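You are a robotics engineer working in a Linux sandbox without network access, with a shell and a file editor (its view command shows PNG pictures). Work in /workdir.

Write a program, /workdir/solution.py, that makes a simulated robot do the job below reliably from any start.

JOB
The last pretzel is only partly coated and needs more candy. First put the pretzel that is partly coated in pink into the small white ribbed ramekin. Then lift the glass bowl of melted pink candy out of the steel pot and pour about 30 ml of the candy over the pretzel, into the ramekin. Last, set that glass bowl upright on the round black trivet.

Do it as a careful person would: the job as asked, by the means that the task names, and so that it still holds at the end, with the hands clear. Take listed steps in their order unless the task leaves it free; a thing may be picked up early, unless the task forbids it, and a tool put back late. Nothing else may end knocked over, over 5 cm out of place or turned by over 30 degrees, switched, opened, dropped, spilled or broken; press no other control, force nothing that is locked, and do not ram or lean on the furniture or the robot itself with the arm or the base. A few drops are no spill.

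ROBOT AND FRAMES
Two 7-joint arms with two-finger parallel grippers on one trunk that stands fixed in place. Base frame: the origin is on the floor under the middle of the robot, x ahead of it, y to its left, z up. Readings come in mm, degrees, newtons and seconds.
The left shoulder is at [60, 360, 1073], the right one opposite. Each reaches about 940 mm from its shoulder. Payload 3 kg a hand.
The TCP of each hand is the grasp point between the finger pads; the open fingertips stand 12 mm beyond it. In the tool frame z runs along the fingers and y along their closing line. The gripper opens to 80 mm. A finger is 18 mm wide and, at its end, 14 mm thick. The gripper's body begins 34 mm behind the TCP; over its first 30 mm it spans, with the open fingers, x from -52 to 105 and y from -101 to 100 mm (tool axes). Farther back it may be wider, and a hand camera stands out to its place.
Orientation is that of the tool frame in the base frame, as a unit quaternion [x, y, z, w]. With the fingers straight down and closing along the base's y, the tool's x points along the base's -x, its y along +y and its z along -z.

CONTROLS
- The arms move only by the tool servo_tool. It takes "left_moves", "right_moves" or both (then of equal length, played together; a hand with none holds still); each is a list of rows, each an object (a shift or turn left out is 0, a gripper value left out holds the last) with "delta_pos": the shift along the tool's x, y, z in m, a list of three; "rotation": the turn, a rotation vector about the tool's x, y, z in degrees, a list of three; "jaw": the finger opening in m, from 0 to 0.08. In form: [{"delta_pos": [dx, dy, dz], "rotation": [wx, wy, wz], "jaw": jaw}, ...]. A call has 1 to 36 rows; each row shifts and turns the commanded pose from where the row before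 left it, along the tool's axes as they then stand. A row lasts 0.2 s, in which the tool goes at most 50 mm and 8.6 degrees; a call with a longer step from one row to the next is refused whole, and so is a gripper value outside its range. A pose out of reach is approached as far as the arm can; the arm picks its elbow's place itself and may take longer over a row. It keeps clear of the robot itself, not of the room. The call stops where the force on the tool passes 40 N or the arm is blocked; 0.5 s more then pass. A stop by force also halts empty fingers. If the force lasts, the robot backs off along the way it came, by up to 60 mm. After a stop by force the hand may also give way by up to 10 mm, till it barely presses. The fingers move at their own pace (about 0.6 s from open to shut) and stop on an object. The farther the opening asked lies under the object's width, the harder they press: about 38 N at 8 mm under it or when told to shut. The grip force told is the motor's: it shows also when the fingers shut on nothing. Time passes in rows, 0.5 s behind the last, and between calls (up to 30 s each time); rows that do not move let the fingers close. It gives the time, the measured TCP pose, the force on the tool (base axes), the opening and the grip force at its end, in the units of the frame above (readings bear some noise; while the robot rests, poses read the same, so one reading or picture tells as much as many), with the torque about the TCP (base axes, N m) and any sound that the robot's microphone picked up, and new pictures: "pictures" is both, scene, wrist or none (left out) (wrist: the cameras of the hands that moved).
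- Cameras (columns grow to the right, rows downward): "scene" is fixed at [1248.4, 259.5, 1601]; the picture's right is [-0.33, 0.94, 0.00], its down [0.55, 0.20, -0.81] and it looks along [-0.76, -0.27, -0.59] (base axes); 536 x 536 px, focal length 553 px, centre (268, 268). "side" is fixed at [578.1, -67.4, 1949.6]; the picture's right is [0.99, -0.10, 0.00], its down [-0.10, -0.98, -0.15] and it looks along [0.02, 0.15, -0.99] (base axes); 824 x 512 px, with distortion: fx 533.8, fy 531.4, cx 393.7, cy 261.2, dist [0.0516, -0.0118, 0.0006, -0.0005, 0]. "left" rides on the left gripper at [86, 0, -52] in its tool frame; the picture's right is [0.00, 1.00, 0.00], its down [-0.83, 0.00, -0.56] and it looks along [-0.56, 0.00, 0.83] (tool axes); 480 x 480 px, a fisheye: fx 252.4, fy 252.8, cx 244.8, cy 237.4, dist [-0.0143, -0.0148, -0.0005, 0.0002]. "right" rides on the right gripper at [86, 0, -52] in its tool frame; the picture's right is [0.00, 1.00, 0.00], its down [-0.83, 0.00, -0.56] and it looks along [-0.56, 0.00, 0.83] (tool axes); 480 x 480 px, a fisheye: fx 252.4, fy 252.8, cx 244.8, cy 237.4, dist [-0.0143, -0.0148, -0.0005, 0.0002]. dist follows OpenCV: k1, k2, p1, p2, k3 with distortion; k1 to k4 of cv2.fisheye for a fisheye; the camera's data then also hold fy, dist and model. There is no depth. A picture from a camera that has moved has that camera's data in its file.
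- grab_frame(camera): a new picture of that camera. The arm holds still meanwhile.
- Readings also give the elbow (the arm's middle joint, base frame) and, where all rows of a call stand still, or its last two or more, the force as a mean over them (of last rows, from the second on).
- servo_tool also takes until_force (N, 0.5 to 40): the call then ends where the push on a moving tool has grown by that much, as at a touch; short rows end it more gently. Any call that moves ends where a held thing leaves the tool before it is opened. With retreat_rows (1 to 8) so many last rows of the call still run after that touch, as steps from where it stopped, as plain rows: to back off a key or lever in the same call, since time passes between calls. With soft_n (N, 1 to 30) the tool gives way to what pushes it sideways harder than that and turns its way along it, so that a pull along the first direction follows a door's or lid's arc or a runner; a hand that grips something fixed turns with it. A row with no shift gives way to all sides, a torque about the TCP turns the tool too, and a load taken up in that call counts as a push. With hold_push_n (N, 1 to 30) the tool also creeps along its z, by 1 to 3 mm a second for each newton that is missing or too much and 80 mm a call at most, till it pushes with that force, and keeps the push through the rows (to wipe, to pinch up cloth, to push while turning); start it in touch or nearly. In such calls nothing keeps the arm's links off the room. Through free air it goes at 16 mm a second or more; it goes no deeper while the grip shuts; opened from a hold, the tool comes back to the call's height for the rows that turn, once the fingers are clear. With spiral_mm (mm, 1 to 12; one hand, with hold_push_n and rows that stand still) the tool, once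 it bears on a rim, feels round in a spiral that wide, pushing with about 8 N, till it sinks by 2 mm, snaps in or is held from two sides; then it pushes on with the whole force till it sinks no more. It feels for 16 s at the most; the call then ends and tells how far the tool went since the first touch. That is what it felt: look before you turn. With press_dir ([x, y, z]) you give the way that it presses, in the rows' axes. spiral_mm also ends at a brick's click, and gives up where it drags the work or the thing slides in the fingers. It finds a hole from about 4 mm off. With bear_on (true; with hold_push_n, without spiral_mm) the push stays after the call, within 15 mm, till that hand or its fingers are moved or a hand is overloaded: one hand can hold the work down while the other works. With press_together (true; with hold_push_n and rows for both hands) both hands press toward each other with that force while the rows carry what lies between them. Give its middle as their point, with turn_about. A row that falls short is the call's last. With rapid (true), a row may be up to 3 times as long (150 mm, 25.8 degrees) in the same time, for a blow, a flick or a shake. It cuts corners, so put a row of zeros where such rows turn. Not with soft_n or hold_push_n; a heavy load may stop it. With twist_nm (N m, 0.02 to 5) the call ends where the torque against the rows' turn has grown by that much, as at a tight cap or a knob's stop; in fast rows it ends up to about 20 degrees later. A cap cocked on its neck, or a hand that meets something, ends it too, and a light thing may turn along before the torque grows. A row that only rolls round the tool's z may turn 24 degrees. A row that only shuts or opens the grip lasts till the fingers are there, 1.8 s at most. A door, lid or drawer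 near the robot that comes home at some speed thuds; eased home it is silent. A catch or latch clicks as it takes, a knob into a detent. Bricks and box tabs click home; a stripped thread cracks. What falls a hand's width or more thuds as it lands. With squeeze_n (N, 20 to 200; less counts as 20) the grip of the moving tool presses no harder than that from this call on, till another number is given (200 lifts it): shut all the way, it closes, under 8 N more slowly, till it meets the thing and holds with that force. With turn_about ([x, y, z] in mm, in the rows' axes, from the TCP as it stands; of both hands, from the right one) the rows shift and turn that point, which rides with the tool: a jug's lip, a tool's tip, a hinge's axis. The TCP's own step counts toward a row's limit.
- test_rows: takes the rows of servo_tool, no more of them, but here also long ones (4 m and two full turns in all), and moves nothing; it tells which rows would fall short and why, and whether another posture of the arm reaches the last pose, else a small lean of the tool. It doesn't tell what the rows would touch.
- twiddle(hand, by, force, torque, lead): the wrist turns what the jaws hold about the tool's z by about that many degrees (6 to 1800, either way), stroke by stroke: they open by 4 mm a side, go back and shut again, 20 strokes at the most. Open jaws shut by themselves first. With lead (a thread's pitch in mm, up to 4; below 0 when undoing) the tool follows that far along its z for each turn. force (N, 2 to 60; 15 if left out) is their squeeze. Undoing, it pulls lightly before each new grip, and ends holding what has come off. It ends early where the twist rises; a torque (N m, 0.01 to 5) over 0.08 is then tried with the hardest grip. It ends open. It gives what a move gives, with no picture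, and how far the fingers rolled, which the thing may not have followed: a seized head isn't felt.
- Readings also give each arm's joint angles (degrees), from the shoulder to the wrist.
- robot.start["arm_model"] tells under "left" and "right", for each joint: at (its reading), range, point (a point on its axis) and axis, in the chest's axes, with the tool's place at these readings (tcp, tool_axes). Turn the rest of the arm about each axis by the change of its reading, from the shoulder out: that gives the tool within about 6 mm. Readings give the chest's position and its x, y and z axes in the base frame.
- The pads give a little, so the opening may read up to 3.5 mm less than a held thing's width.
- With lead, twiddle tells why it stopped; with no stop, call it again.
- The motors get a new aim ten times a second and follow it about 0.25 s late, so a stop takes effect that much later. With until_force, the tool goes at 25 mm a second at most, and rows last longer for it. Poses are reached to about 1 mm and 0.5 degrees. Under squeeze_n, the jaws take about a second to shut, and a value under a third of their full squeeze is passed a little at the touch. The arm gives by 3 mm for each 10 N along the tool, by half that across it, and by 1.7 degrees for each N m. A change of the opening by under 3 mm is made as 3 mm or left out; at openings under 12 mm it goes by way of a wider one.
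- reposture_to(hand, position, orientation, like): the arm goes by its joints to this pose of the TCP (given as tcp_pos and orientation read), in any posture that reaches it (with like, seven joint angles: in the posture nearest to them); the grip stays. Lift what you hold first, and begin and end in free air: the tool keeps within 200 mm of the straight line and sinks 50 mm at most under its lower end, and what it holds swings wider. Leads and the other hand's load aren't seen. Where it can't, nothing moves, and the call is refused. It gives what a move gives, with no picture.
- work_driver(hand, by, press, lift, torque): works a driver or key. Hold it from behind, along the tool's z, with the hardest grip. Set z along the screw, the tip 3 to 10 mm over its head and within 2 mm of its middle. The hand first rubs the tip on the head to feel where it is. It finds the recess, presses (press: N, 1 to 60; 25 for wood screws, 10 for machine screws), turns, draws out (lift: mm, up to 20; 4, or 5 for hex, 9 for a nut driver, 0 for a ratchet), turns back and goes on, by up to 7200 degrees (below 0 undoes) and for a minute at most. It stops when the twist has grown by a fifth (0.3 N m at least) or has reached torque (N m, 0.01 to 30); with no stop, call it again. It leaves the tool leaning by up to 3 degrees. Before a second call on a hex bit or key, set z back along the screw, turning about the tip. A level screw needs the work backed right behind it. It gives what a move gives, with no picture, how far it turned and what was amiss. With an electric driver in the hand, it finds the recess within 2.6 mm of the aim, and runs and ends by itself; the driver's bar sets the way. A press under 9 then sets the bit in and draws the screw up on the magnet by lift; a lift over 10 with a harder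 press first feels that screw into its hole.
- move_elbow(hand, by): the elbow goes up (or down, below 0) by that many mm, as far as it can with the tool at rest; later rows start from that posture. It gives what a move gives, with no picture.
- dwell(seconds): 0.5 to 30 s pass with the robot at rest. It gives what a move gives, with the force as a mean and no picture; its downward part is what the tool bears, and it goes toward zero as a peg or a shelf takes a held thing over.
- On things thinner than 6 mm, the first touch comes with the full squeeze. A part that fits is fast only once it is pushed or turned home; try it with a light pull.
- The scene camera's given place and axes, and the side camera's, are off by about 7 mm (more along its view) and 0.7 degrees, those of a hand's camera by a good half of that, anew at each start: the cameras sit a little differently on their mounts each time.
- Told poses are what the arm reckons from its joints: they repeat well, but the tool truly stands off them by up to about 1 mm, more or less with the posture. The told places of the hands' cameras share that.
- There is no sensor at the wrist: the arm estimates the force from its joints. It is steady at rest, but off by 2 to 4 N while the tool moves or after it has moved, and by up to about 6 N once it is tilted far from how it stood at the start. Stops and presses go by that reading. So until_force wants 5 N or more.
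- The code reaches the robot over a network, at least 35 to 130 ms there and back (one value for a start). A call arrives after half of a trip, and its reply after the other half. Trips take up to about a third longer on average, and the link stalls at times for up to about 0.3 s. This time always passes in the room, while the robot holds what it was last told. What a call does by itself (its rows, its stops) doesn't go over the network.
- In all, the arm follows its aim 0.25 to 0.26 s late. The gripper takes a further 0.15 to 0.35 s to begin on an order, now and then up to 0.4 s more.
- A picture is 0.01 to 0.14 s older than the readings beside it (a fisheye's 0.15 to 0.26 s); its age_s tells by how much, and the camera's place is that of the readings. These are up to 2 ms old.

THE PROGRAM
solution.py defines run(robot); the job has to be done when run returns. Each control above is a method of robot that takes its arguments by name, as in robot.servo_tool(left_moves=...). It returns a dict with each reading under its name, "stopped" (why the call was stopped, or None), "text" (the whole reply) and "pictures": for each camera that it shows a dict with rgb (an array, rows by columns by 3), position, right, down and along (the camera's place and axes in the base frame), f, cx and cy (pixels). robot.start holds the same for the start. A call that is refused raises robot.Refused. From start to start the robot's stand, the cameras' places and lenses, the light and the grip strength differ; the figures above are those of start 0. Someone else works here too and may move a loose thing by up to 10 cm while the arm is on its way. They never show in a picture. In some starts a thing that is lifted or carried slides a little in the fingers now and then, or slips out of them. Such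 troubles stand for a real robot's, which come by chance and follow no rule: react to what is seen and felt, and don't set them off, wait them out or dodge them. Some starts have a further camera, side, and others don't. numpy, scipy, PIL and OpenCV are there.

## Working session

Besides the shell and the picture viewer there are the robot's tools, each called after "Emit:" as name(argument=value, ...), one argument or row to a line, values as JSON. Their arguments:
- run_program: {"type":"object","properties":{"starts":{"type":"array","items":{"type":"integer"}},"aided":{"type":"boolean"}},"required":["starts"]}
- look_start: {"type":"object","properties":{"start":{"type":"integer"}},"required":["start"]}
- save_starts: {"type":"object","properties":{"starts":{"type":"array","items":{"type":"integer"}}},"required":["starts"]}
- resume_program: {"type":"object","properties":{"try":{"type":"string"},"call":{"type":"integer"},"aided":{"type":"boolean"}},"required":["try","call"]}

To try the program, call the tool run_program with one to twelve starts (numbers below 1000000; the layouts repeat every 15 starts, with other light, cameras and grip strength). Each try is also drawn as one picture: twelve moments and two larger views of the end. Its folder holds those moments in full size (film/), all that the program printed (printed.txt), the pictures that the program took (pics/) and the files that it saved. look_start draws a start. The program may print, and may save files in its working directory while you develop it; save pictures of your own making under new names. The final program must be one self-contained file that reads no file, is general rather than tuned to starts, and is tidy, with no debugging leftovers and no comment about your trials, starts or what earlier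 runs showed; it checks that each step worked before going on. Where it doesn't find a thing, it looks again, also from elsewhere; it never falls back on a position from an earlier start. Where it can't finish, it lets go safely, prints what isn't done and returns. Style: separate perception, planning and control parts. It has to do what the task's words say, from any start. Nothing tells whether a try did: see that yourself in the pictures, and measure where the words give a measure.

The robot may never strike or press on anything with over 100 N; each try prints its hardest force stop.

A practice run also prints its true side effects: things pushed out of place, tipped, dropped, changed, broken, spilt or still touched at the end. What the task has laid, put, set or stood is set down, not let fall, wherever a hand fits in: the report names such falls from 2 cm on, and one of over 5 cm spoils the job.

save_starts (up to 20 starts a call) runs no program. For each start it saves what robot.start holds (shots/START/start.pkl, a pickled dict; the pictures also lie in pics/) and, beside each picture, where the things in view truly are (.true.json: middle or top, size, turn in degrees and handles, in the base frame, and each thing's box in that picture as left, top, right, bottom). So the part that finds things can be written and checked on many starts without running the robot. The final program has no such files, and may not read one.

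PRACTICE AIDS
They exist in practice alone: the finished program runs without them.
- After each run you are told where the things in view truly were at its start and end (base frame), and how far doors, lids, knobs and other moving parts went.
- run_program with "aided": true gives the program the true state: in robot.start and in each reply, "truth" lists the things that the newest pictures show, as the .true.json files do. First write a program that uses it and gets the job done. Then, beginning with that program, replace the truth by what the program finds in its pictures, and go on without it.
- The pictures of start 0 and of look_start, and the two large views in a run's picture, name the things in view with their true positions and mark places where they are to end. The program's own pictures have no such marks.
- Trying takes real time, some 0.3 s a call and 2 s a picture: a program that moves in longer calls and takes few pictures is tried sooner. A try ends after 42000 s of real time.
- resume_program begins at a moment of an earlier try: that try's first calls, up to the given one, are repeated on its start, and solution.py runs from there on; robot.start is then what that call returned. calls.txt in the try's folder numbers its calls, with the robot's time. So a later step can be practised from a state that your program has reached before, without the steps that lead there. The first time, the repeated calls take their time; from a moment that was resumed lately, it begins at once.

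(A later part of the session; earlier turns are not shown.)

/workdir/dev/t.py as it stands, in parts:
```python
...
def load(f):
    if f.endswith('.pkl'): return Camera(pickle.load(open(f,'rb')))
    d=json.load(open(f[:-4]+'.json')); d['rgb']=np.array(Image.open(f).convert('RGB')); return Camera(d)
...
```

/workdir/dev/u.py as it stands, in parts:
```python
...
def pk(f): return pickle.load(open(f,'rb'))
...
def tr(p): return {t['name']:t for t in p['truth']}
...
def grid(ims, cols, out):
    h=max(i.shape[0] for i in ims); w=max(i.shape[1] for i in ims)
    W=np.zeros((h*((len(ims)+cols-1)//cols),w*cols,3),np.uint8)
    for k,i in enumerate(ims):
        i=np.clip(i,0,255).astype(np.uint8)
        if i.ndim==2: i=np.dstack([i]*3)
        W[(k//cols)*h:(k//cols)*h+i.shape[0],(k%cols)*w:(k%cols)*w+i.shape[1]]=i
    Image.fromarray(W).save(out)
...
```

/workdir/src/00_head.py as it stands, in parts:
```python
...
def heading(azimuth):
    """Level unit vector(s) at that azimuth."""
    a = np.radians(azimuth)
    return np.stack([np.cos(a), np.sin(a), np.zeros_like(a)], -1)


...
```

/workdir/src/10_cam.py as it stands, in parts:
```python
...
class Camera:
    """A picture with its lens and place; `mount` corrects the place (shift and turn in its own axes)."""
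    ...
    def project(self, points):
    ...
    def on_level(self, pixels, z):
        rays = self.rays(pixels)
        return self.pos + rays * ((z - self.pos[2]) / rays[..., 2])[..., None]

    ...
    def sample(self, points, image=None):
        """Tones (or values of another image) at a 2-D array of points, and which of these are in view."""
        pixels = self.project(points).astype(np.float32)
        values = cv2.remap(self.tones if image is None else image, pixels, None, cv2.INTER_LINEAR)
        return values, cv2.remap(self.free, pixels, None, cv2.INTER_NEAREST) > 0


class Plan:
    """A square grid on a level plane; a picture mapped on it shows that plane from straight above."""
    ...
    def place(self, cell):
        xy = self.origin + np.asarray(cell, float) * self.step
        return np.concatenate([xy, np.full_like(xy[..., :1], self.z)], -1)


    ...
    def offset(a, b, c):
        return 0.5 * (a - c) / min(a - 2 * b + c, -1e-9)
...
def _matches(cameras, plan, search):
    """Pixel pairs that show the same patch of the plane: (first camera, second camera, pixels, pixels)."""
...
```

View /workdir/v/a.png

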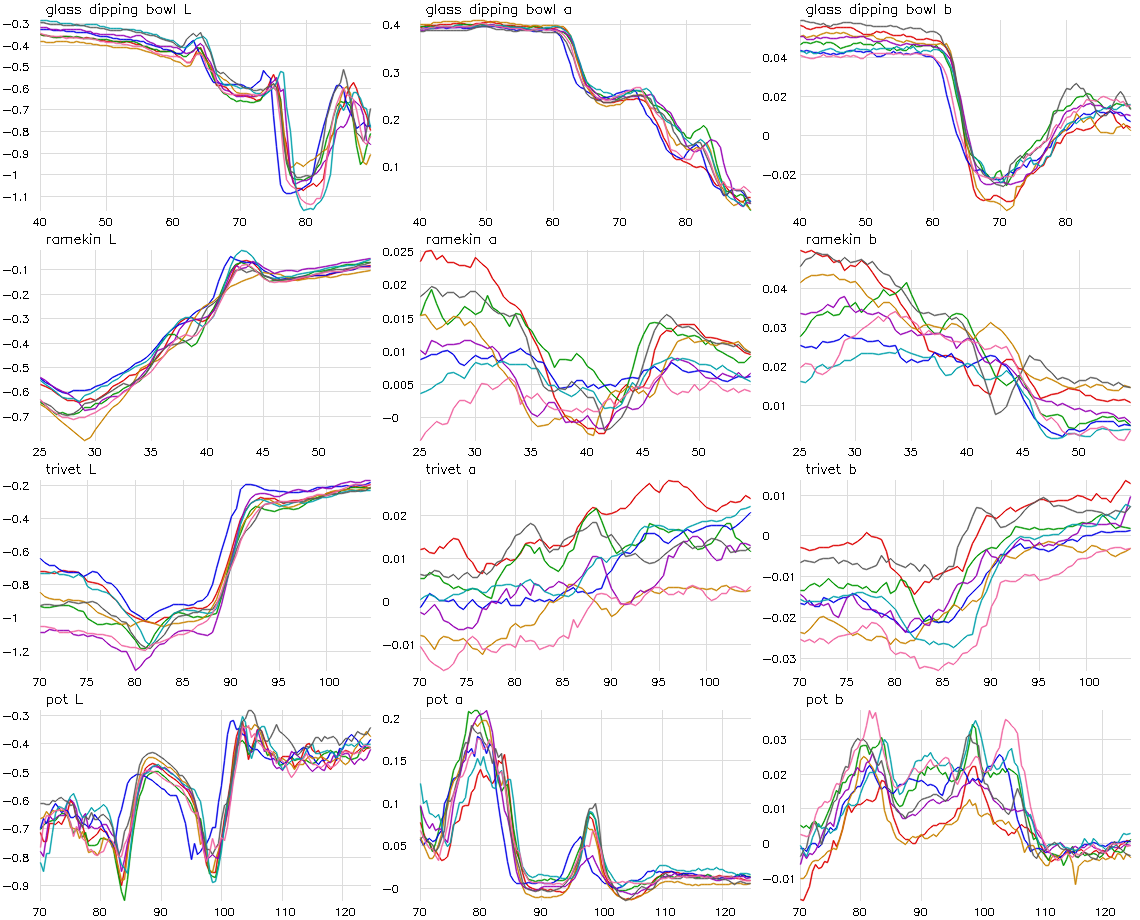

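```bash
cd /workdir; cat > /tmp/a.py <<'E'
exec(open('/workdir/dev/u.py').read())
for s in range(20):
    T={}
    for f in glob.glob(f'shots/{s}/pics/*.true.json'):
        d=json.load(open(f)); d=d if isinstance(d,list) else d.get('things',d)
        T.update({t['name']:t for t in d})
    print(s,[(n[:5],T[n]['centre'],T[n]['size']) for n in ('ramekin','glass dipping bowl','trivet') if n in T])
print(T.keys())
E
python3 /tmp/a.py | tr -d ' ' | sed 's/\.0//g'
```

```text
0[('ramek',[750,-60,938],[90,88,46]),('glass',[690,277,1038],[152,150,74]),('trive',[660,-210,924],[180,180,18])]
1[('ramek',[650,-60,938],[90,88,46]),('glass',[590,277,1038],[152,150,74]),('trive',[560,-210,924],[180,180,18])]
2[('ramek',[700,-60,938],[90,88,46]),('glass',[640,277,1038],[152,150,74]),('trive',[610,-210,924],[180,180,18])]
3[('ramek',[750,-60,938],[90,88,46]),('glass',[690,277,1038],[152,150,74]),('trive',[660,-210,924],[180,180,18])]
4[('ramek',[650,-60,938],[90,88,46]),('glass',[590,277,1038],[152,150,74]),('trive',[560,-210,924],[180,180,18])]
5[('ramek',[700,-60,938],[90,88,46]),('glass',[640,277,1038],[152,150,74]),('trive',[610,-210,924],[180,180,18])]
6[('ramek',[750,-60,938],[90,88,46]),('glass',[690,277,1038],[152,150,74]),('trive',[660,-210,924],[180,180,18])]
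7[('ramek',[650,-60,938],[90,88,46]),('glass',[590,277,1038],[152,150,74]),('trive',[560,-210,924],[180,180,18])]
8[('ramek',[700,-60,938],[90,88,46]),('glass',[640,277,1038],[152,150,74]),('trive',[610,-210,924],[180,180,18])]
9[('ramek',[750,-60,938],[90,88,46]),('glass',[690,277,1038],[152,150,74]),('trive',[660,-210,924],[180,180,18])]
10[('ramek',[650,-60,938],[90,88,46]),('glass',[590,277,1038],[152,150,74]),('trive',[560,-210,924],[180,180,18])]
11[('ramek',[700,-60,938],[90,88,46]),('glass',[640,277,1038],[152,150,74]),('trive',[610,-210,924],[180,180,18])]
12[('ramek',[700,-60,938],[90,88,46]),('glass',[640,277,1038],[152,150,74]),('trive',[610,-210,924],[180,180,18])]
13[('ramek',[700,-60,938],[90,88,46]),('glass',[640,277,1038],[152,150,74]),('trive',[610,-210,924],[180,180,18])]
14[('ramek',[700,-60,938],[90,88,46]),('glass',[640,277,1038],[152,150,74]),('trive',[610,-210,924],[180,180,18])]
15[('ramek',[750,-60,938],[90,88,46]),('glass',[690,277,1038],[152,150,74]),('trive',[660,-210,924],[180,180,18])]
16[('ramek',[650,-60,938],[90,88,46]),('glass',[590,277,1038],[152,150,74]),('trive',[560,-210,924],[180,180,18])]
17[('ramek',[700,-60,938],[90,88,46]),('glass',[640,277,1038],[152,150,74]),('trive',[610,-210,924],[180,180,18])]
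18[('ramek',[750,-60,938],[90,88,46]),('glass',[690,277,1038],[152,150,74]),('trive',[660,-210,924],[180,180,18])]
19[('ramek',[650,-60,938],[90,88,46]),('glass',[590,277,1038],[152,150,74]),('trive',[560,-210,924],[180,180,18])]
dict_keys(['pinkdippedpretzel','ramekin','glassdippingbowl','trivet','steamerinsert','steelpot','smallglassbowl','ribbedspoon','parchmentsheet','kitchentowel','parchmentboxlid','kitchenscale','parchmentpaperbox','dial','kitchenscaletarebutton','kitchentimer'])
```

```bash
cd /workdir; cat > /tmp/a.py <<'E'
exec(open('/workdir/dev/u.py').read())
M=pk('dev/mounts.pkl')
for s in (0,2,3,5,7,9,13,19):
  for h,mid in (('right',(680,-210)),('left',(680,250))):
    P=[pk(f'runs/012_start{s}/k_c{i}_{h}.pkl') for i in range(4)]
    p=P[0]
    cams=[Camera(p,M[s,h],80) for p in P]
    found=_matches(cams,Plan(at(mid,915),380,1.5),9)
    def mis(x):
        T=[Camera(p,x[:6]) for p in P]
        for c in T: c.focal=c.focal*(1+x[7]/100); c.middle=c.middle+x[8:10]; c.dist=c.dist+[x[10]/100,0,0,0]
        return np.concatenate([(T[i].on_level(a,x[6])-T[j].on_level(b,x[6]))[:,:2] for i,j,a,b in found])
    x=np.r_[M[s,h],915,0,0,0,0]; r0=np.median(np.linalg.norm(mis(x),axis=1))
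    x=least_squares(lambda x:np.append(mis(x),0.7*x[[0,1,2,3,4,5,7,8,9,10]]/[4,4,6,.4,.4,.4,2,2,2,1]),x,loss='cauchy',f_scale=0.6).x
    print(s,h,np.array([p['f'],p['fy'],p['cx'],p['cy']]),x,'%.2f'%np.median(np.linalg.norm(mis(x),axis=1)), p['age_s'] if 'age_s' in p else '')
print(p.keys())
E
python3 /tmp/a.py; grep -n "^c[123]" runs/012_start3/log.txt | cut -c1-80
```

```text
0 right [252.4 252.8 244.8 237.4] [ -2.98   4.77 -12.96  -0.09  -0.56  -0.22 918.72   1.2    0.79   0.54  -0.14] 0.75 0.204
0 left [252.4 252.8 244.8 237.4] [  0.25   3.53  -1.44   0.22   0.25  -0.51 914.39   0.05  -0.96   0.91   0.02] 0.78 0.232
2 right [252.4 252.8 244.8 237.4] [ -3.07  -4.66   4.43   0.11  -0.31  -0.16 917.61   1.76   1.08  -1.05  -0.76] 0.91 0.234
2 left [252.4 252.8 244.8 237.4] [ -0.56  -5.64  -5.3    0.18   0.28  -0.08 914.89   0.7   -0.01   0.26  -0.22] 0.82 0.199
3 right [252.4 252.8 244.8 237.4] [ -0.94   0.79 -10.68   0.13   0.19  -0.51 917.01   1.    -0.48  -0.24  -0.28] 0.94 0.202
3 left [252.4 252.8 244.8 237.4] [ -2.2    2.42  -1.55   0.46  -0.1    0.07 917.52   1.61  -1.69   1.74  -0.3 ] 0.86 0.214
5 right [252.4 252.8 244.8 237.4] [  5.19   3.    -8.94   0.16   1.01  -0.05 918.98   0.78   0.04   0.57  -0.13] 0.69 0.231
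5 left [252.4 252.8 244.8 237.4] [ -3.4   -0.55  -2.21   0.29  -0.44   0.19 916.78   0.35  -0.21   1.22   0.06] 0.76 0.231
7 right [252.4 252.8 244.8 237.4] [  0.42   1.12 -15.59   0.26  -0.47   0.5  917.23   0.87   0.61   0.32  -0.27] 0.77 0.206
7 left [252.4 252.8 244.8 237.4] [ -1.85  -2.08  12.5    0.1    0.01  -0.38 914.64  -0.35   0.2    0.74   0.07] 0.78 0.216
9 right [252.4 252.8 244.8 237.4] [ -3.06   3.08  -0.83   0.2    0.21  -0.21 916.14   0.49  -0.11  -0.35  -0.27] 0.79 0.235
9 left [252.4 252.8 244.8 237.4] [  0.3   -2.43   0.74   0.55  -0.59  -0.58 913.13   0.47   0.41   0.87  -0.07] 0.92 0.208
13 right [252.4 252.8 244.8 237.4] [  1.65  -0.75   2.29   0.33  -0.61   0.75 914.74   0.74   0.7    0.34  -0.21] 0.91 0.182
13 left [252.4 252.8 244.8 237.4] [ -3.76   0.16  -7.86   0.12  -0.33   0.37 914.56   0.91  -0.43   1.58  -0.04] 0.88 0.206
19 right [252.4 252.8 244.8 237.4] [ -2.27   0.85  -1.3   -0.08  -0.25  -0.1  914.74   0.44  -0.96  -1.72  -0.43] 1.22 0.212
19 left [252.4 252.8 244.8 237.4] [  4.83   2.77  -5.75  -0.26  -0.45   0.23 915.19   0.23   0.35   0.36  -0.08] 0.66 0.228
dict_keys(['position', 'right', 'down', 'along', 'f', 'cx', 'cy', 'fy', 'dist', 'model', 'age_s', 'rgb', 'truth'])
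1:c1 [ 540.3  249.8 1220.4] [ 539.9 -209.8 1179.6] None [8.7, 1.5, 2.5, 92.2, 3.
2:c2 [ 619.8  249.9 1200. ] [ 620.3 -209.9 1160.1] None [7.6, 1.4, 3.6, 97.8, -0
3:c3 [ 620.1  250.4 1209.8] [ 619.3 -210.5 1170.1] None [11.8, -11.9, 0.8, 119.3
```

```bash
cd /workdir; cat > src/20_things.py <<'E'
# ======================================================================================
# Perception: the things of the job
# ======================================================================================

LIGHT, RED, YELLOW = 0, 1, 2  # channels of Camera.tones


@dataclass(frozen=True)
class Ring:
    """A level circular edge: across it, outward, a tone changes by at least `contrast`."""
    radius: float
    tone: int
    contrast: float
    width: float  # half the distance over which it changes


RAMEKIN_RIM = Ring(41.0, LIGHT, 0.15, 2.0)
TRIVET_RIM = Ring(90.0, LIGHT, 0.40, 3.0)
CANDY_SHORE = Ring(63.0, RED, -0.10, 2.5)
STEAMER_RIM = Ring(101.0, LIGHT, 0.25, 2.2)


def _ring_votes(camera, plan, ring):
    """For each cell of the plan, how much of such a ring around it the picture shows (0 to 1)."""
    tones, seen = camera.sample(plan.points)
    pad = int((ring.radius + 2 * ring.width) / plan.step) + 2
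    tone = np.pad(np.where(seen, tones[..., ring.tone], np.nan), pad, constant_values=np.nan)
    size = seen.shape[0]

    def shifted(offset):
        r, c = np.round(offset[:2] / plan.step).astype(int) + pad
        return tone[r:r + size, c:c + size]

    votes, count = np.zeros(seen.shape), np.zeros(seen.shape)
    for way in heading(np.arange(0.0, 360.0, 7.5)):
        change = shifted(way * (ring.radius + ring.width)) - shifted(way * (ring.radius - ring.width))
        votes += np.nan_to_num(np.clip(change / ring.contrast, -1, 1))
        count += np.isfinite(change)
    return votes / np.maximum(count, 36)


def _ring_edges(camera, middle, ring, search):
    """Pixels on the ring's edge, sought along spokes within `search` of where it is expected."""
    ways = heading(np.arange(0.0, 360.0, 4.0))
    radii = ring.radius + np.arange(-search - 4, search + 4.1, 0.25)
    tones, seen = camera.sample(middle + ways[:, None] * radii[:, None])
    slope = ndimage.gaussian_filter1d(tones[..., ring.tone] / ring.contrast, 2 * ring.width, axis=1, order=1)
    slope = ndimage.uniform_filter1d(slope, 3, axis=0, mode="wrap")[:, 16:-16] * 8 * ring.width
    best = slope.argmax(1)
    good = seen.all(1) & (slope.max(1) > 0.5) & (best > 0) & (best < slope.shape[1] - 1)
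    return camera.project(middle + ways[good] * radii[best[good] + 16, None])


def fit_ring(cameras, guess, ring, free_height=0.01, free_radius=1.5):
    """Middle of the ring near `guess` and the share of its edge that was found."""
    x = np.append(guess, ring.radius)
    prior, slack = x[2:].copy(), np.array([free_height, free_radius])
    for search in (6.0, 3.0, 2.0):
        edges = [_ring_edges(c, x[:3], Ring(x[3], ring.tone, ring.contrast, ring.width), search) for c in cameras]
        if sum(len(e) for e in edges) < 20:
            return x[:3], 0.0

        def misfit(x):
            spots = np.concatenate([c.on_level(e, x[2]) for c, e in zip(cameras, edges)])
            return np.linalg.norm(spots - x[:3], axis=1) - x[3]

        x = least_squares(lambda x: np.append(misfit(x), (x[2:] - prior) / slack), x, loss="soft_l1", f_scale=0.5).x
    global DBG; DBG = x
    return x[:3], float((np.abs(misfit(x)) < 0.6 * ring.width).sum()) / (90 * len(cameras))


def _ring_places(camera, middle, reach, ring, least):
    """Likely middles of such rings within `reach` of `middle`, the best first."""
    plan = Plan(middle, reach + ring.radius + 10, 1.5)
    votes = _ring_votes(camera, plan, ring)
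    votes[np.linalg.norm(plan.points - middle, axis=-1) > reach] = 0
    peaks = np.argwhere((votes == ndimage.maximum_filter(votes, 21)) & (votes > least))
    peaks = sorted(peaks, key=lambda cell: -votes[tuple(cell)])[:4]
    global VOTES; VOTES = np.array([votes[tuple(c)] for c in peaks])
    return [plan.place(cell) for cell in peaks]


E
cat > /tmp/a.py <<'E'
exec(open('/workdir/dev/u.py').read())
M=pk('dev/mounts.pkl')
G={'p4':30,'r1':35,'p1':56,'p3':30}
for name,ring,z,h,tags in [('ramekin',RAMEKIN_RIM,960,'right',['c2','c3','r0','p4','r1']),('trivet',TRIVET_RIM,931,'right',['c0','c2','c3','p0'])]:
  print(name,tags)
  for s in (0,2,3,5,7,9,13,19):
    out=[]
    for t in tags:
        p=pk(f'runs/012_start{s}/k_{t}_{h}.pkl'); cam=Camera(p,M[s,h],G.get(t,80)); k=at(tr(p)[name]['centre'],z)
        pl=_ring_places(cam,at((700,-150),z),300,ring,0.25)
        m,sh=fit_ring([cam],pl[0],ring)
        out.append('%5.1f %5.1f r%.1f s%.2f v%.2f/%.2f'%(*(m-k)[:2],DBG[3],sh,VOTES[0],VOTES[1] if len(VOTES)>1 else 0))
    print('%2d'%s,' | '.join(out))
E
time python3 /tmp/a.py
```

```text
ramekin ['c2', 'c3', 'r0', 'p4', 'r1']
 0   2.2   2.0 r40.6 s0.80 v0.93/0.59 |   1.4   1.4 r40.7 s0.88 v0.99/0.63 |   1.1   2.3 r40.2 s0.72 v0.98/0.60 |   0.3   1.9 r41.3 s0.86 v0.92/0.64 |   0.3   1.5 r40.7 s0.84 v0.98/0.66
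 2  -1.0  -1.5 r40.2 s1.00 v0.99/0.60 |  -0.7  -0.9 r40.3 s0.88 v0.91/0.55 |   0.0  -0.6 r41.0 s1.00 v0.97/0.64 |   0.1  -0.2 r40.7 s0.98 v0.90/0.53 |   0.2  -0.6 r41.0 s1.00 v0.99/0.61
 3   0.4   1.5 r40.5 s0.94 v0.99/0.56 |   0.1   0.1 r40.4 s0.90 v0.98/0.62 |  -1.3   1.3 r40.6 s0.86 v0.97/0.59 |  -1.5   0.9 r40.7 s0.88 v0.86/0.63 |  -1.6   1.4 r40.5 s0.87 v0.99/0.61
 5   1.4   3.5 r40.7 s0.92 v0.97/0.62 |   0.0   2.0 r40.6 s0.90 v1.00/0.54 |   0.5   5.1 r38.6 s0.67 v0.98/0.60 |  -1.0   3.1 r41.2 s0.88 v0.87/0.66 |  -1.1   2.5 r41.1 s0.88 v1.00/0.62
 7   0.4   1.2 r40.7 s0.96 v0.95/0.55 |   0.1   0.9 r40.6 s0.92 v0.95/0.56 |   1.3   4.1 r38.8 s0.64 v0.96/0.59 |  -0.1   1.7 r41.3 s0.91 v0.89/0.61 |  -0.2   1.0 r41.3 s1.00 v0.99/0.66
 9   1.8   1.3 r40.9 s0.88 v0.95/0.58 |   1.3   0.7 r40.8 s0.89 v1.00/0.59 |  -0.3   0.3 r41.3 s0.88 v0.99/0.59 |  -0.2   1.0 r41.3 s0.87 v0.89/0.63 |   0.1   1.9 r40.2 s0.77 v0.97/0.59
13   1.9  -0.7 r40.6 s0.94 v0.98/0.57 |   1.9  -0.5 r40.7 s0.89 v0.98/0.53 |   0.6  -1.2 r41.1 s1.00 v0.96/0.63 |   0.7  -1.1 r41.1 s0.84 v0.81/0.60 |   0.4  -1.2 r41.1 s1.00 v0.97/0.58
19  -0.3   0.4 r40.3 s0.91 v0.91/0.66 |  -0.3   0.8 r40.3 s0.90 v0.91/0.61 |  -1.0   0.2 r41.2 s1.00 v0.99/0.64 |  -1.0   0.3 r41.0 s0.83 v0.87/0.68 |  -0.5  -0.4 r41.1 s1.00 v1.00/0.65
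trivet ['c0', 'c2', 'c3', 'p0']
 0  -0.0  -0.1 r90.2 s0.96 v0.93/0.00 |   0.7   0.1 r90.0 s0.98 v0.94/0.29 |   0.7  -0.1 r89.8 s0.97 v0.93/0.26 |   0.4   0.6 r90.2 s0.97 v0.93/0.36
 2  -2.0  -1.9 r89.7 s0.96 v0.92/0.30 |  -0.7  -1.7 r89.4 s0.98 v0.95/0.34 |   0.0  -1.2 r89.5 s0.98 v0.95/0.33 |  -0.2  -0.8 r89.7 s0.97 v0.94/0.35
 3  -2.3  -0.0 r89.5 s0.96 v0.92/0.00 |  -1.6   0.4 r89.7 s0.98 v0.94/0.30 |  -1.1   0.1 r89.3 s0.98 v0.93/0.27 |  -2.0   0.7 r89.5 s0.97 v0.94/0.39
 5  -0.0   1.2 r89.4 s0.96 v0.92/0.00 |  -0.6   1.7 r89.9 s0.98 v0.94/0.29 |  -0.6   0.9 r89.6 s0.98 v0.95/0.35 |  -1.1   1.9 r90.0 s0.97 v0.93/0.37
 7   0.0  -0.3 r90.3 s0.97 v0.93/0.00 |  -0.0  -0.3 r90.2 s0.99 v0.97/0.37 |   0.3  -0.4 r89.9 s0.98 v0.95/0.31 |  -0.1   0.5 r90.5 s0.97 v0.92/0.40
 9  -1.3  -0.7 r90.2 s0.98 v0.95/0.00 |   0.0  -0.2 r90.1 s0.98 v0.93/0.30 |   0.3  -0.4 r90.0 s0.98 v0.93/0.30 |  -0.6   0.0 r90.5 s0.97 v0.94/0.37
13  -1.5  -1.6 r90.0 s0.96 v0.92/0.00 |   0.8  -1.9 r89.9 s0.98 v0.94/0.30 |   1.4  -1.4 r89.8 s0.98 v0.95/0.34 |   0.6  -1.6 r90.1 s0.97 v0.95/0.32
19  -2.2  -1.9 r89.4 s0.97 v0.90/0.00 |  -1.2  -1.0 r89.7 s0.98 v0.94/0.37 |  -0.6  -0.7 r89.7 s0.97 v0.93/0.32 |  -1.0  -0.8 r90.0 s0.97 v0.94/0.30
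real	0m6.601s
user	0m6.156s
sys	0m0.690s
```

```bash
cd /workdir; sed -i 's/for search in (6.0, 3.0, 2.0):/for search in (1.3 * ring.width, ring.width, ring.width):/' src/20_things.py; cat > /tmp/a.py <<'E'
exec(open('/workdir/dev/u.py').read())
M=pk('dev/mounts.pkl')
G={'p4':30,'r1':35,'p1':56,'p3':30}
for name,ring,z,h,tags in [('ramekin',RAMEKIN_RIM,960,'right',['c3','r0','p4','r1'])]:
  for s in (0,5,7,9):
    out=[]
    for t in tags:
        p=pk(f'runs/012_start{s}/k_{t}_{h}.pkl'); cam=Camera(p,M[s,h],G.get(t,80)); k=at(tr(p)[name]['centre'],z)
        pl=_ring_places(cam,at((700,-150),z),300,ring,0.25)
        m,sh=fit_ring([cam],pl[0],ring,free_radius=0.3)
        out.append('%5.1f %5.1f r%.1f s%.2f'%(*(m-k)[:2],DBG[3],sh))
    print('%2d'%s,' | '.join(out))
for s in (0,2,3,5,7,9,13,19):
    P=[pk(f'runs/012_start{s}/k_{t}_left.pkl') for t in ('c2','c3','b0','b1')]; C=[Camera(p,M[s,'left'],80) for p in P]
    k=at(tr(P[2])['glass dipping bowl']['centre'],1025)
    pl=_ring_places(C[2],at((680,250),1025),200,CANDY_SHORE,0.25); v=VOTES
    m,sh=fit_ring(C,pl[0],CANDY_SHORE,free_height=20,free_radius=5); r=DBG[3]
    m,sh=fit_ring(C,m,CANDY_SHORE,free_height=20,free_radius=5); r=DBG[3]
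    m2,sh2=fit_ring(C[2:],m,CANDY_SHORE,free_height=20,free_radius=5); r2=DBG[3]
    pl=_ring_places(C[2],at(m,1052),30,STEAMER_RIM,0.2); v2=VOTES
    m3,sh3=fit_ring(C,pl[0],STEAMER_RIM,free_height=20,free_radius=5); r3=DBG[3]
    print(s,v[:2],m-k,'r%.1f s%.2f'%(r,sh),m2-k,'r%.1f s%.2f'%(r2,sh2),'| pot',v2[:2],m3-at(k,0),'r%.1f s%.2f'%(r3,sh3))
E
time python3 /tmp/a.py
```

```text
 0   1.4   1.4 r40.8 s0.88 |   0.1   1.1 r41.2 s0.82 |   0.2   1.9 r41.2 s0.87 |   0.2   1.2 r41.0 s0.81
 5   0.0   1.9 r40.6 s0.89 |  -1.3   2.6 r41.0 s1.00 |  -0.9   3.1 r41.1 s0.88 |  -1.2   2.6 r41.1 s0.94
 7   0.1   0.8 r40.7 s0.92 |  -0.0   1.3 r41.3 s1.00 |  -0.1   1.7 r41.3 s0.91 |  -0.2   1.0 r41.3 s1.00
 9   1.4   0.7 r40.8 s0.89 |  -0.3   0.3 r41.3 s0.92 |  -0.2   1.0 r41.3 s0.87 |  -0.9   0.5 r41.3 s0.83
0 [0.85 0.49] [ 0.27  0.01 -0.77] r63.9 s0.88 [ 0.22  0.05 -1.87] r64.4 s0.95 | pot [0.9  0.28] [   8.67    3.   1049.8 ] r102.1 s0.76
2 [0.84 0.45] [-0.22  0.58 -7.07] r65.7 s0.64 [ 0.1   0.26 -3.54] r64.9 s0.84 | pot [0.96 0.35] [   9.22    3.73 1049.18] r102.9 s0.71
3 [0.88 0.36] [-0.6  -0.3  -1.14] r63.0 s0.88 [-0.5  -0.21 -1.55] r63.2 s0.95 | pot [0.81 0.35] [   9.92    1.66 1050.05] r102.4 s0.61
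5 [0.87 0.46] [-0.03  0.22  0.26] r63.9 s0.78 [-0.31  0.1  -0.5 ] r64.2 s0.94 | pot [0.97 0.34] [   8.41    3.27 1050.58] r101.8 s0.67
7 [0.78 0.46] [ 0.31 -0.43 -2.93] r64.8 s0.82 [-0.03 -0.47 -2.11] r64.7 s0.94 | pot [0.92 0.34] [   8.67    2.99 1048.84] r103.0 s0.67
9 [0.82 0.46] [ 0.25  0.84 -2.05] r64.2 s0.82 [ 0.19  0.82 -3.29] r64.8 s0.86 | pot [0.93 0.33] [   8.69    4.06 1050.13] r102.3 s0.72
13 [0.85 0.46] [-0.83  1.13 -2.69] r64.2 s0.74 [-0.86  0.91 -2.64] r64.4 s0.87 | pot [0.91 0.36] [   8.55    4.4  1050.37] r102.2 s0.71
19 [0.86 0.49] [-0.27 -0.38 -2.5 ] r64.7 s0.81 [-0.75 -0.49 -1.79] r64.4 s0.92 | pot [0.95 0.39] [   8.16    2.72 1048.75] r103.1 s0.67
real	0m3.515s
user	0m3.426s
sys	0m0.290s
```

```bash
cd /workdir; ls runs/007_start1/*.pkl runs/008_start1/*.pkl runs/009_start1/*.pkl runs/010_start1/*.pkl runs/011_start1/*.pkl | tr '\n' ' '; cat dev/e6.py dev/e7.py; cut -c1-200 runs/008_start1/log.txt | head -40
```

```text
runs/007_start1/k_g7_left.pkl runs/007_start1/k_h00_right.pkl runs/007_start1/k_h0_right.pkl runs/007_start1/k_h30_right.pkl runs/007_start1/k_h35_right.pkl runs/007_start1/k_h38_right.pkl runs/007_start1/k_h40_right.pkl runs/007_start1/k_h42_right.pkl runs/007_start1/k_h44_right.pkl runs/008_start1/k_g7_left.pkl runs/008_start1/k_h44a_right.pkl runs/008_start1/k_h44b_right.pkl runs/008_start1/k_h46a_right.pkl runs/008_start1/k_h46b_right.pkl runs/008_start1/k_h47a_right.pkl runs/008_start1/k_h47b_right.pkl runs/008_start1/k_h48a_right.pkl runs/008_start1/k_h48b_right.pkl runs/008_start1/k_h49a_right.pkl runs/008_start1/k_h49b_right.pkl runs/008_start1/k_h50a_right.pkl runs/008_start1/k_h50b_right.pkl runs/008_start1/k_h51a_right.pkl runs/008_start1/k_h51b_right.pkl runs/009_start1/k_i0_right.pkl runs/009_start1/k_i1_right.pkl runs/009_start1/k_i2_right.pkl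 runs/009_start1/k_i3_right.pkl runs/009_start1/k_i4_right.pkl runs/009_start1/k_j0_right.pkl runs/009_start1/k_j1_right.pkl runs/009_start1/k_j2_right.pkl runs/009_start1/k_scale_right.pkl runs/011_start1/k_j0_right.pkl runs/011_start1/k_j1_right.pkl runs/011_start1/k_j2_right.pkl runs/011_start1/k_j3_right.pkl runs/011_start1/k_j4_right.pkl runs/011_start1/k_scale_right.pkl def run(robot):
    st = dict(robot.start)
    L, R = Arm(robot, 'left', st), Arm(robot, 'right', st)
    k = np.array([650, -60, 938.])
    Q = rz(240) @ DOWN
    C = Q.T @ np.array([592 - 531.9, 277 - 311., 1076 - 1060.1])
    sag = rot([1, 0, 0], 7); S = sag @ Q.T; C = sag @ C
    c = np.array([k[0], k[1], 945.]); el = np.radians(52); az = 262
    p, QR = view_pose(c + 190 * (np.cos(el) * hz(az) + np.sin(el) * UP), c, down=-UP, above=8)
    print(p, QR)
    R.go(R.pos + [0, -100, 40])
    R.go(p + [0, -60, 100], QR); R.go(p, QR); snap(R, 'h00')
    d = hz(240)
    def pose(tilt, lip):
        B = rot(np.cross(UP, d), tilt)
        centre = lip - B @ (66 * d)
        Rt = B @ S.T
        return centre - Rt @ C, Rt
    lip = np.array([k[0], k[1], 1170.]) - 8 * d
    L.go(*pose(0, lip), step=20, turn=3)
    lip[2] = 1060
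    L.go(*pose(0, lip), step=15); r = snap(R, 'h0'); show(r, 'glass dipping bowl')
    lip[2] = 1030
    L.go(*pose(30, lip), step=10, turn=2); r = snap(R, 'h30'); show(r, 'glass dipping bowl')
    lip[2] = 1022
    for t in (35, 38, 40, 42, 44):
        L.go(*pose(t, lip), step=10, turn=0.5); r = snap(R, 'h%d' % t); show(r, 'glass dipping bowl')
    r = snap(L, 'g7')
def run(robot):
    st = dict(robot.start)
    L, R = Arm(robot, 'left', st), Arm(robot, 'right', st)
    k = np.array([650, -60, 938.])
    Q = rz(240) @ DOWN
    C = Q.T @ np.array([592 - 531.9, 277 - 311., 1076 - 1060.1])
    sag = rot([1, 0, 0], 7); S = sag @ Q.T; C = sag @ C
    d = hz(240)
    def pose(tilt, lip):
        B = rot(np.cross(UP, d), tilt)
        centre = lip - B @ (66 * d)
        Rt = B @ S.T
        return centre - Rt @ C, Rt
    lip = np.array([k[0], k[1], 1032.]) - 8 * d
    for t in (44, 46, 47, 48, 49, 50, 51):
        L.go(*pose(t, lip), step=5, turn=0.5); r = snap(R, 'h%da' % t); show(r, 'glass dipping bowl')
        robot.dwell(seconds=3); r = snap(R, 'h%db' % t)
    r = snap(L, 'g7')
left go [ 623.2   31.8 1066. ] -> [ 623.5   31.6 1066.7] rot err 0.36 F [0.8, -1.9, -7.7] T [0.39, 0.53, 0.06] gap 7.3 25.0 J [45.4, 19.3, -4.9, 98.9, -46.5, 70.2, -62.0] t 72.8
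   TRUTH {'name': 'glass dipping bowl', 'centre': [684.0, 3.0, 1044.0], 'yaw': -94.0, 'tilt': 42, 'foot_top_z': [950.0, 1137.0]}
left go [ 622.6   30.7 1068. ] -> [ 622.6   30.5 1067.9] rot err 0.36 F [1.5, -0.2, -7.2] T [0.3, 0.68, 0.03] gap 7.3 24.9 J [46.0, 19.7, -4.9, 98.6, -47.8, 71.3, -61.8] t 79.7
   TRUTH {'name': 'glass dipping bowl', 'centre': [683.0, 2.0, 1045.0], 'yaw': -94.0, 'tilt': 44, 'foot_top_z': [951.0, 1139.0]}
left go [ 622.3   30.1 1069. ] -> [ 623.1   29.8 1068.8] rot err 0.48 F [1.8, -1.7, -6.3] T [0.28, 0.72, 0.24] gap 7.3 24.8 J [48.9, 20.4, -7.9, 97.7, -47.4, 72.3, -62.0] t 86.4
   TRUTH {'name': 'glass dipping bowl', 'centre': [684.0, 2.0, 1046.0], 'yaw': -93.0, 'tilt': 45, 'foot_top_z': [951.0, 1140.0]}
left go [ 622.    29.6 1070. ] -> [ 621.4   30.2 1069.4] rot err 0.34 F [1.2, -1.2, -7.8] T [0.38, 0.6, 0.16] gap 7.3 24.8 J [49.3, 20.1, -7.9, 98.5, -48.8, 72.2, -61.1] t 93.0
   TRUTH {'name': 'glass dipping bowl', 'centre': [683.0, 2.0, 1047.0], 'yaw': -93.0, 'tilt': 46, 'foot_top_z': [951.0, 1143.0]}
left go [ 621.7   29.  1070.9] -> [ 621.7   28.9 1072.5] rot err 0.28 F [1.1, -1.6, -7.1] T [0.33, 0.72, 0.11] gap 7.3 25.5 J [49.5, 20.3, -7.9, 97.9, -49.1, 73.0, -61.2] t 99.5
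   TRUTH {'name': 'glass dipping bowl', 'centre': [683.0, 2.0, 1049.0], 'yaw': -93.0, 'tilt': 47, 'foot_top_z': [953.0, 1145.0]}
left go [ 621.3   28.4 1071.9] -> [ 621.1   28.4 1071.7] rot err 0.04 F [1.4, -1.1, -4.9] T [0.21, 0.67, 0.02] gap 7.3 25.3 J [50.0, 20.7, -8.0, 97.8, -50.1, 73.8, -60.8] t 106.2
   TRUTH {'name': 'glass dipping bowl', 'centre': [683.0, 1.0, 1049.0], 'yaw': -92.0, 'tilt': 48, 'foot_top_z': [952.0, 1146.0]}
left go [ 621.    27.8 1072.8] -> [ 621.4   27.4 1072.7] rot err 0.12 F [0.6, -1.1, -6.2] T [0.28, 0.7, 0.08] gap 7.3 24.9 J [50.3, 21.1, -8.1, 97.4, -50.9, 74.5, -60.5] t 112.8
   TRUTH {'name': 'glass dipping bowl', 'centre': [683.0, 1.0, 1051.0], 'yaw': -92.0, 'tilt': 49, 'foot_top_z': [953.0, 1148.0]}ls: cannot access 'runs/010_start1/*.pkl': No such file or directory
```

```bash
cd /workdir; cat > /tmp/a.py <<'E'
exec(open('/workdir/dev/u.py').read())
ims=[]
for f in ['008_start1/k_h46b','008_start1/k_h47b','008_start1/k_h48a','008_start1/k_h48b','008_start1/k_h49a','008_start1/k_h49b','008_start1/k_h50a','008_start1/k_h50b','008_start1/k_h51a','008_start1/k_h51b','009_start1/k_i0','009_start1/k_i4']:
    im=pk(f'runs/{f}_right.pkl')['rgb'][40:290,150:340]
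    ims.append(cv2.resize(im,None,fx=1.3,fy=1.3,interpolation=cv2.INTER_CUBIC))
for f in ['009_start1/k_j0','009_start1/k_j1','009_start1/k_j2']:
    im=pk(f'runs/{f}_right.pkl')['rgb'][110:290,150:340]
    ims.append(cv2.resize(im,None,fx=1.3,fy=1.3,interpolation=cv2.INTER_CUBIC))
ims.append(cv2.resize(pk('runs/008_start1/k_g7_left.pkl')['rgb'],(247,247)))
grid(ims,6,'v/a.png')
E
python3 /tmp/a.py
```

```text
(no output)
```

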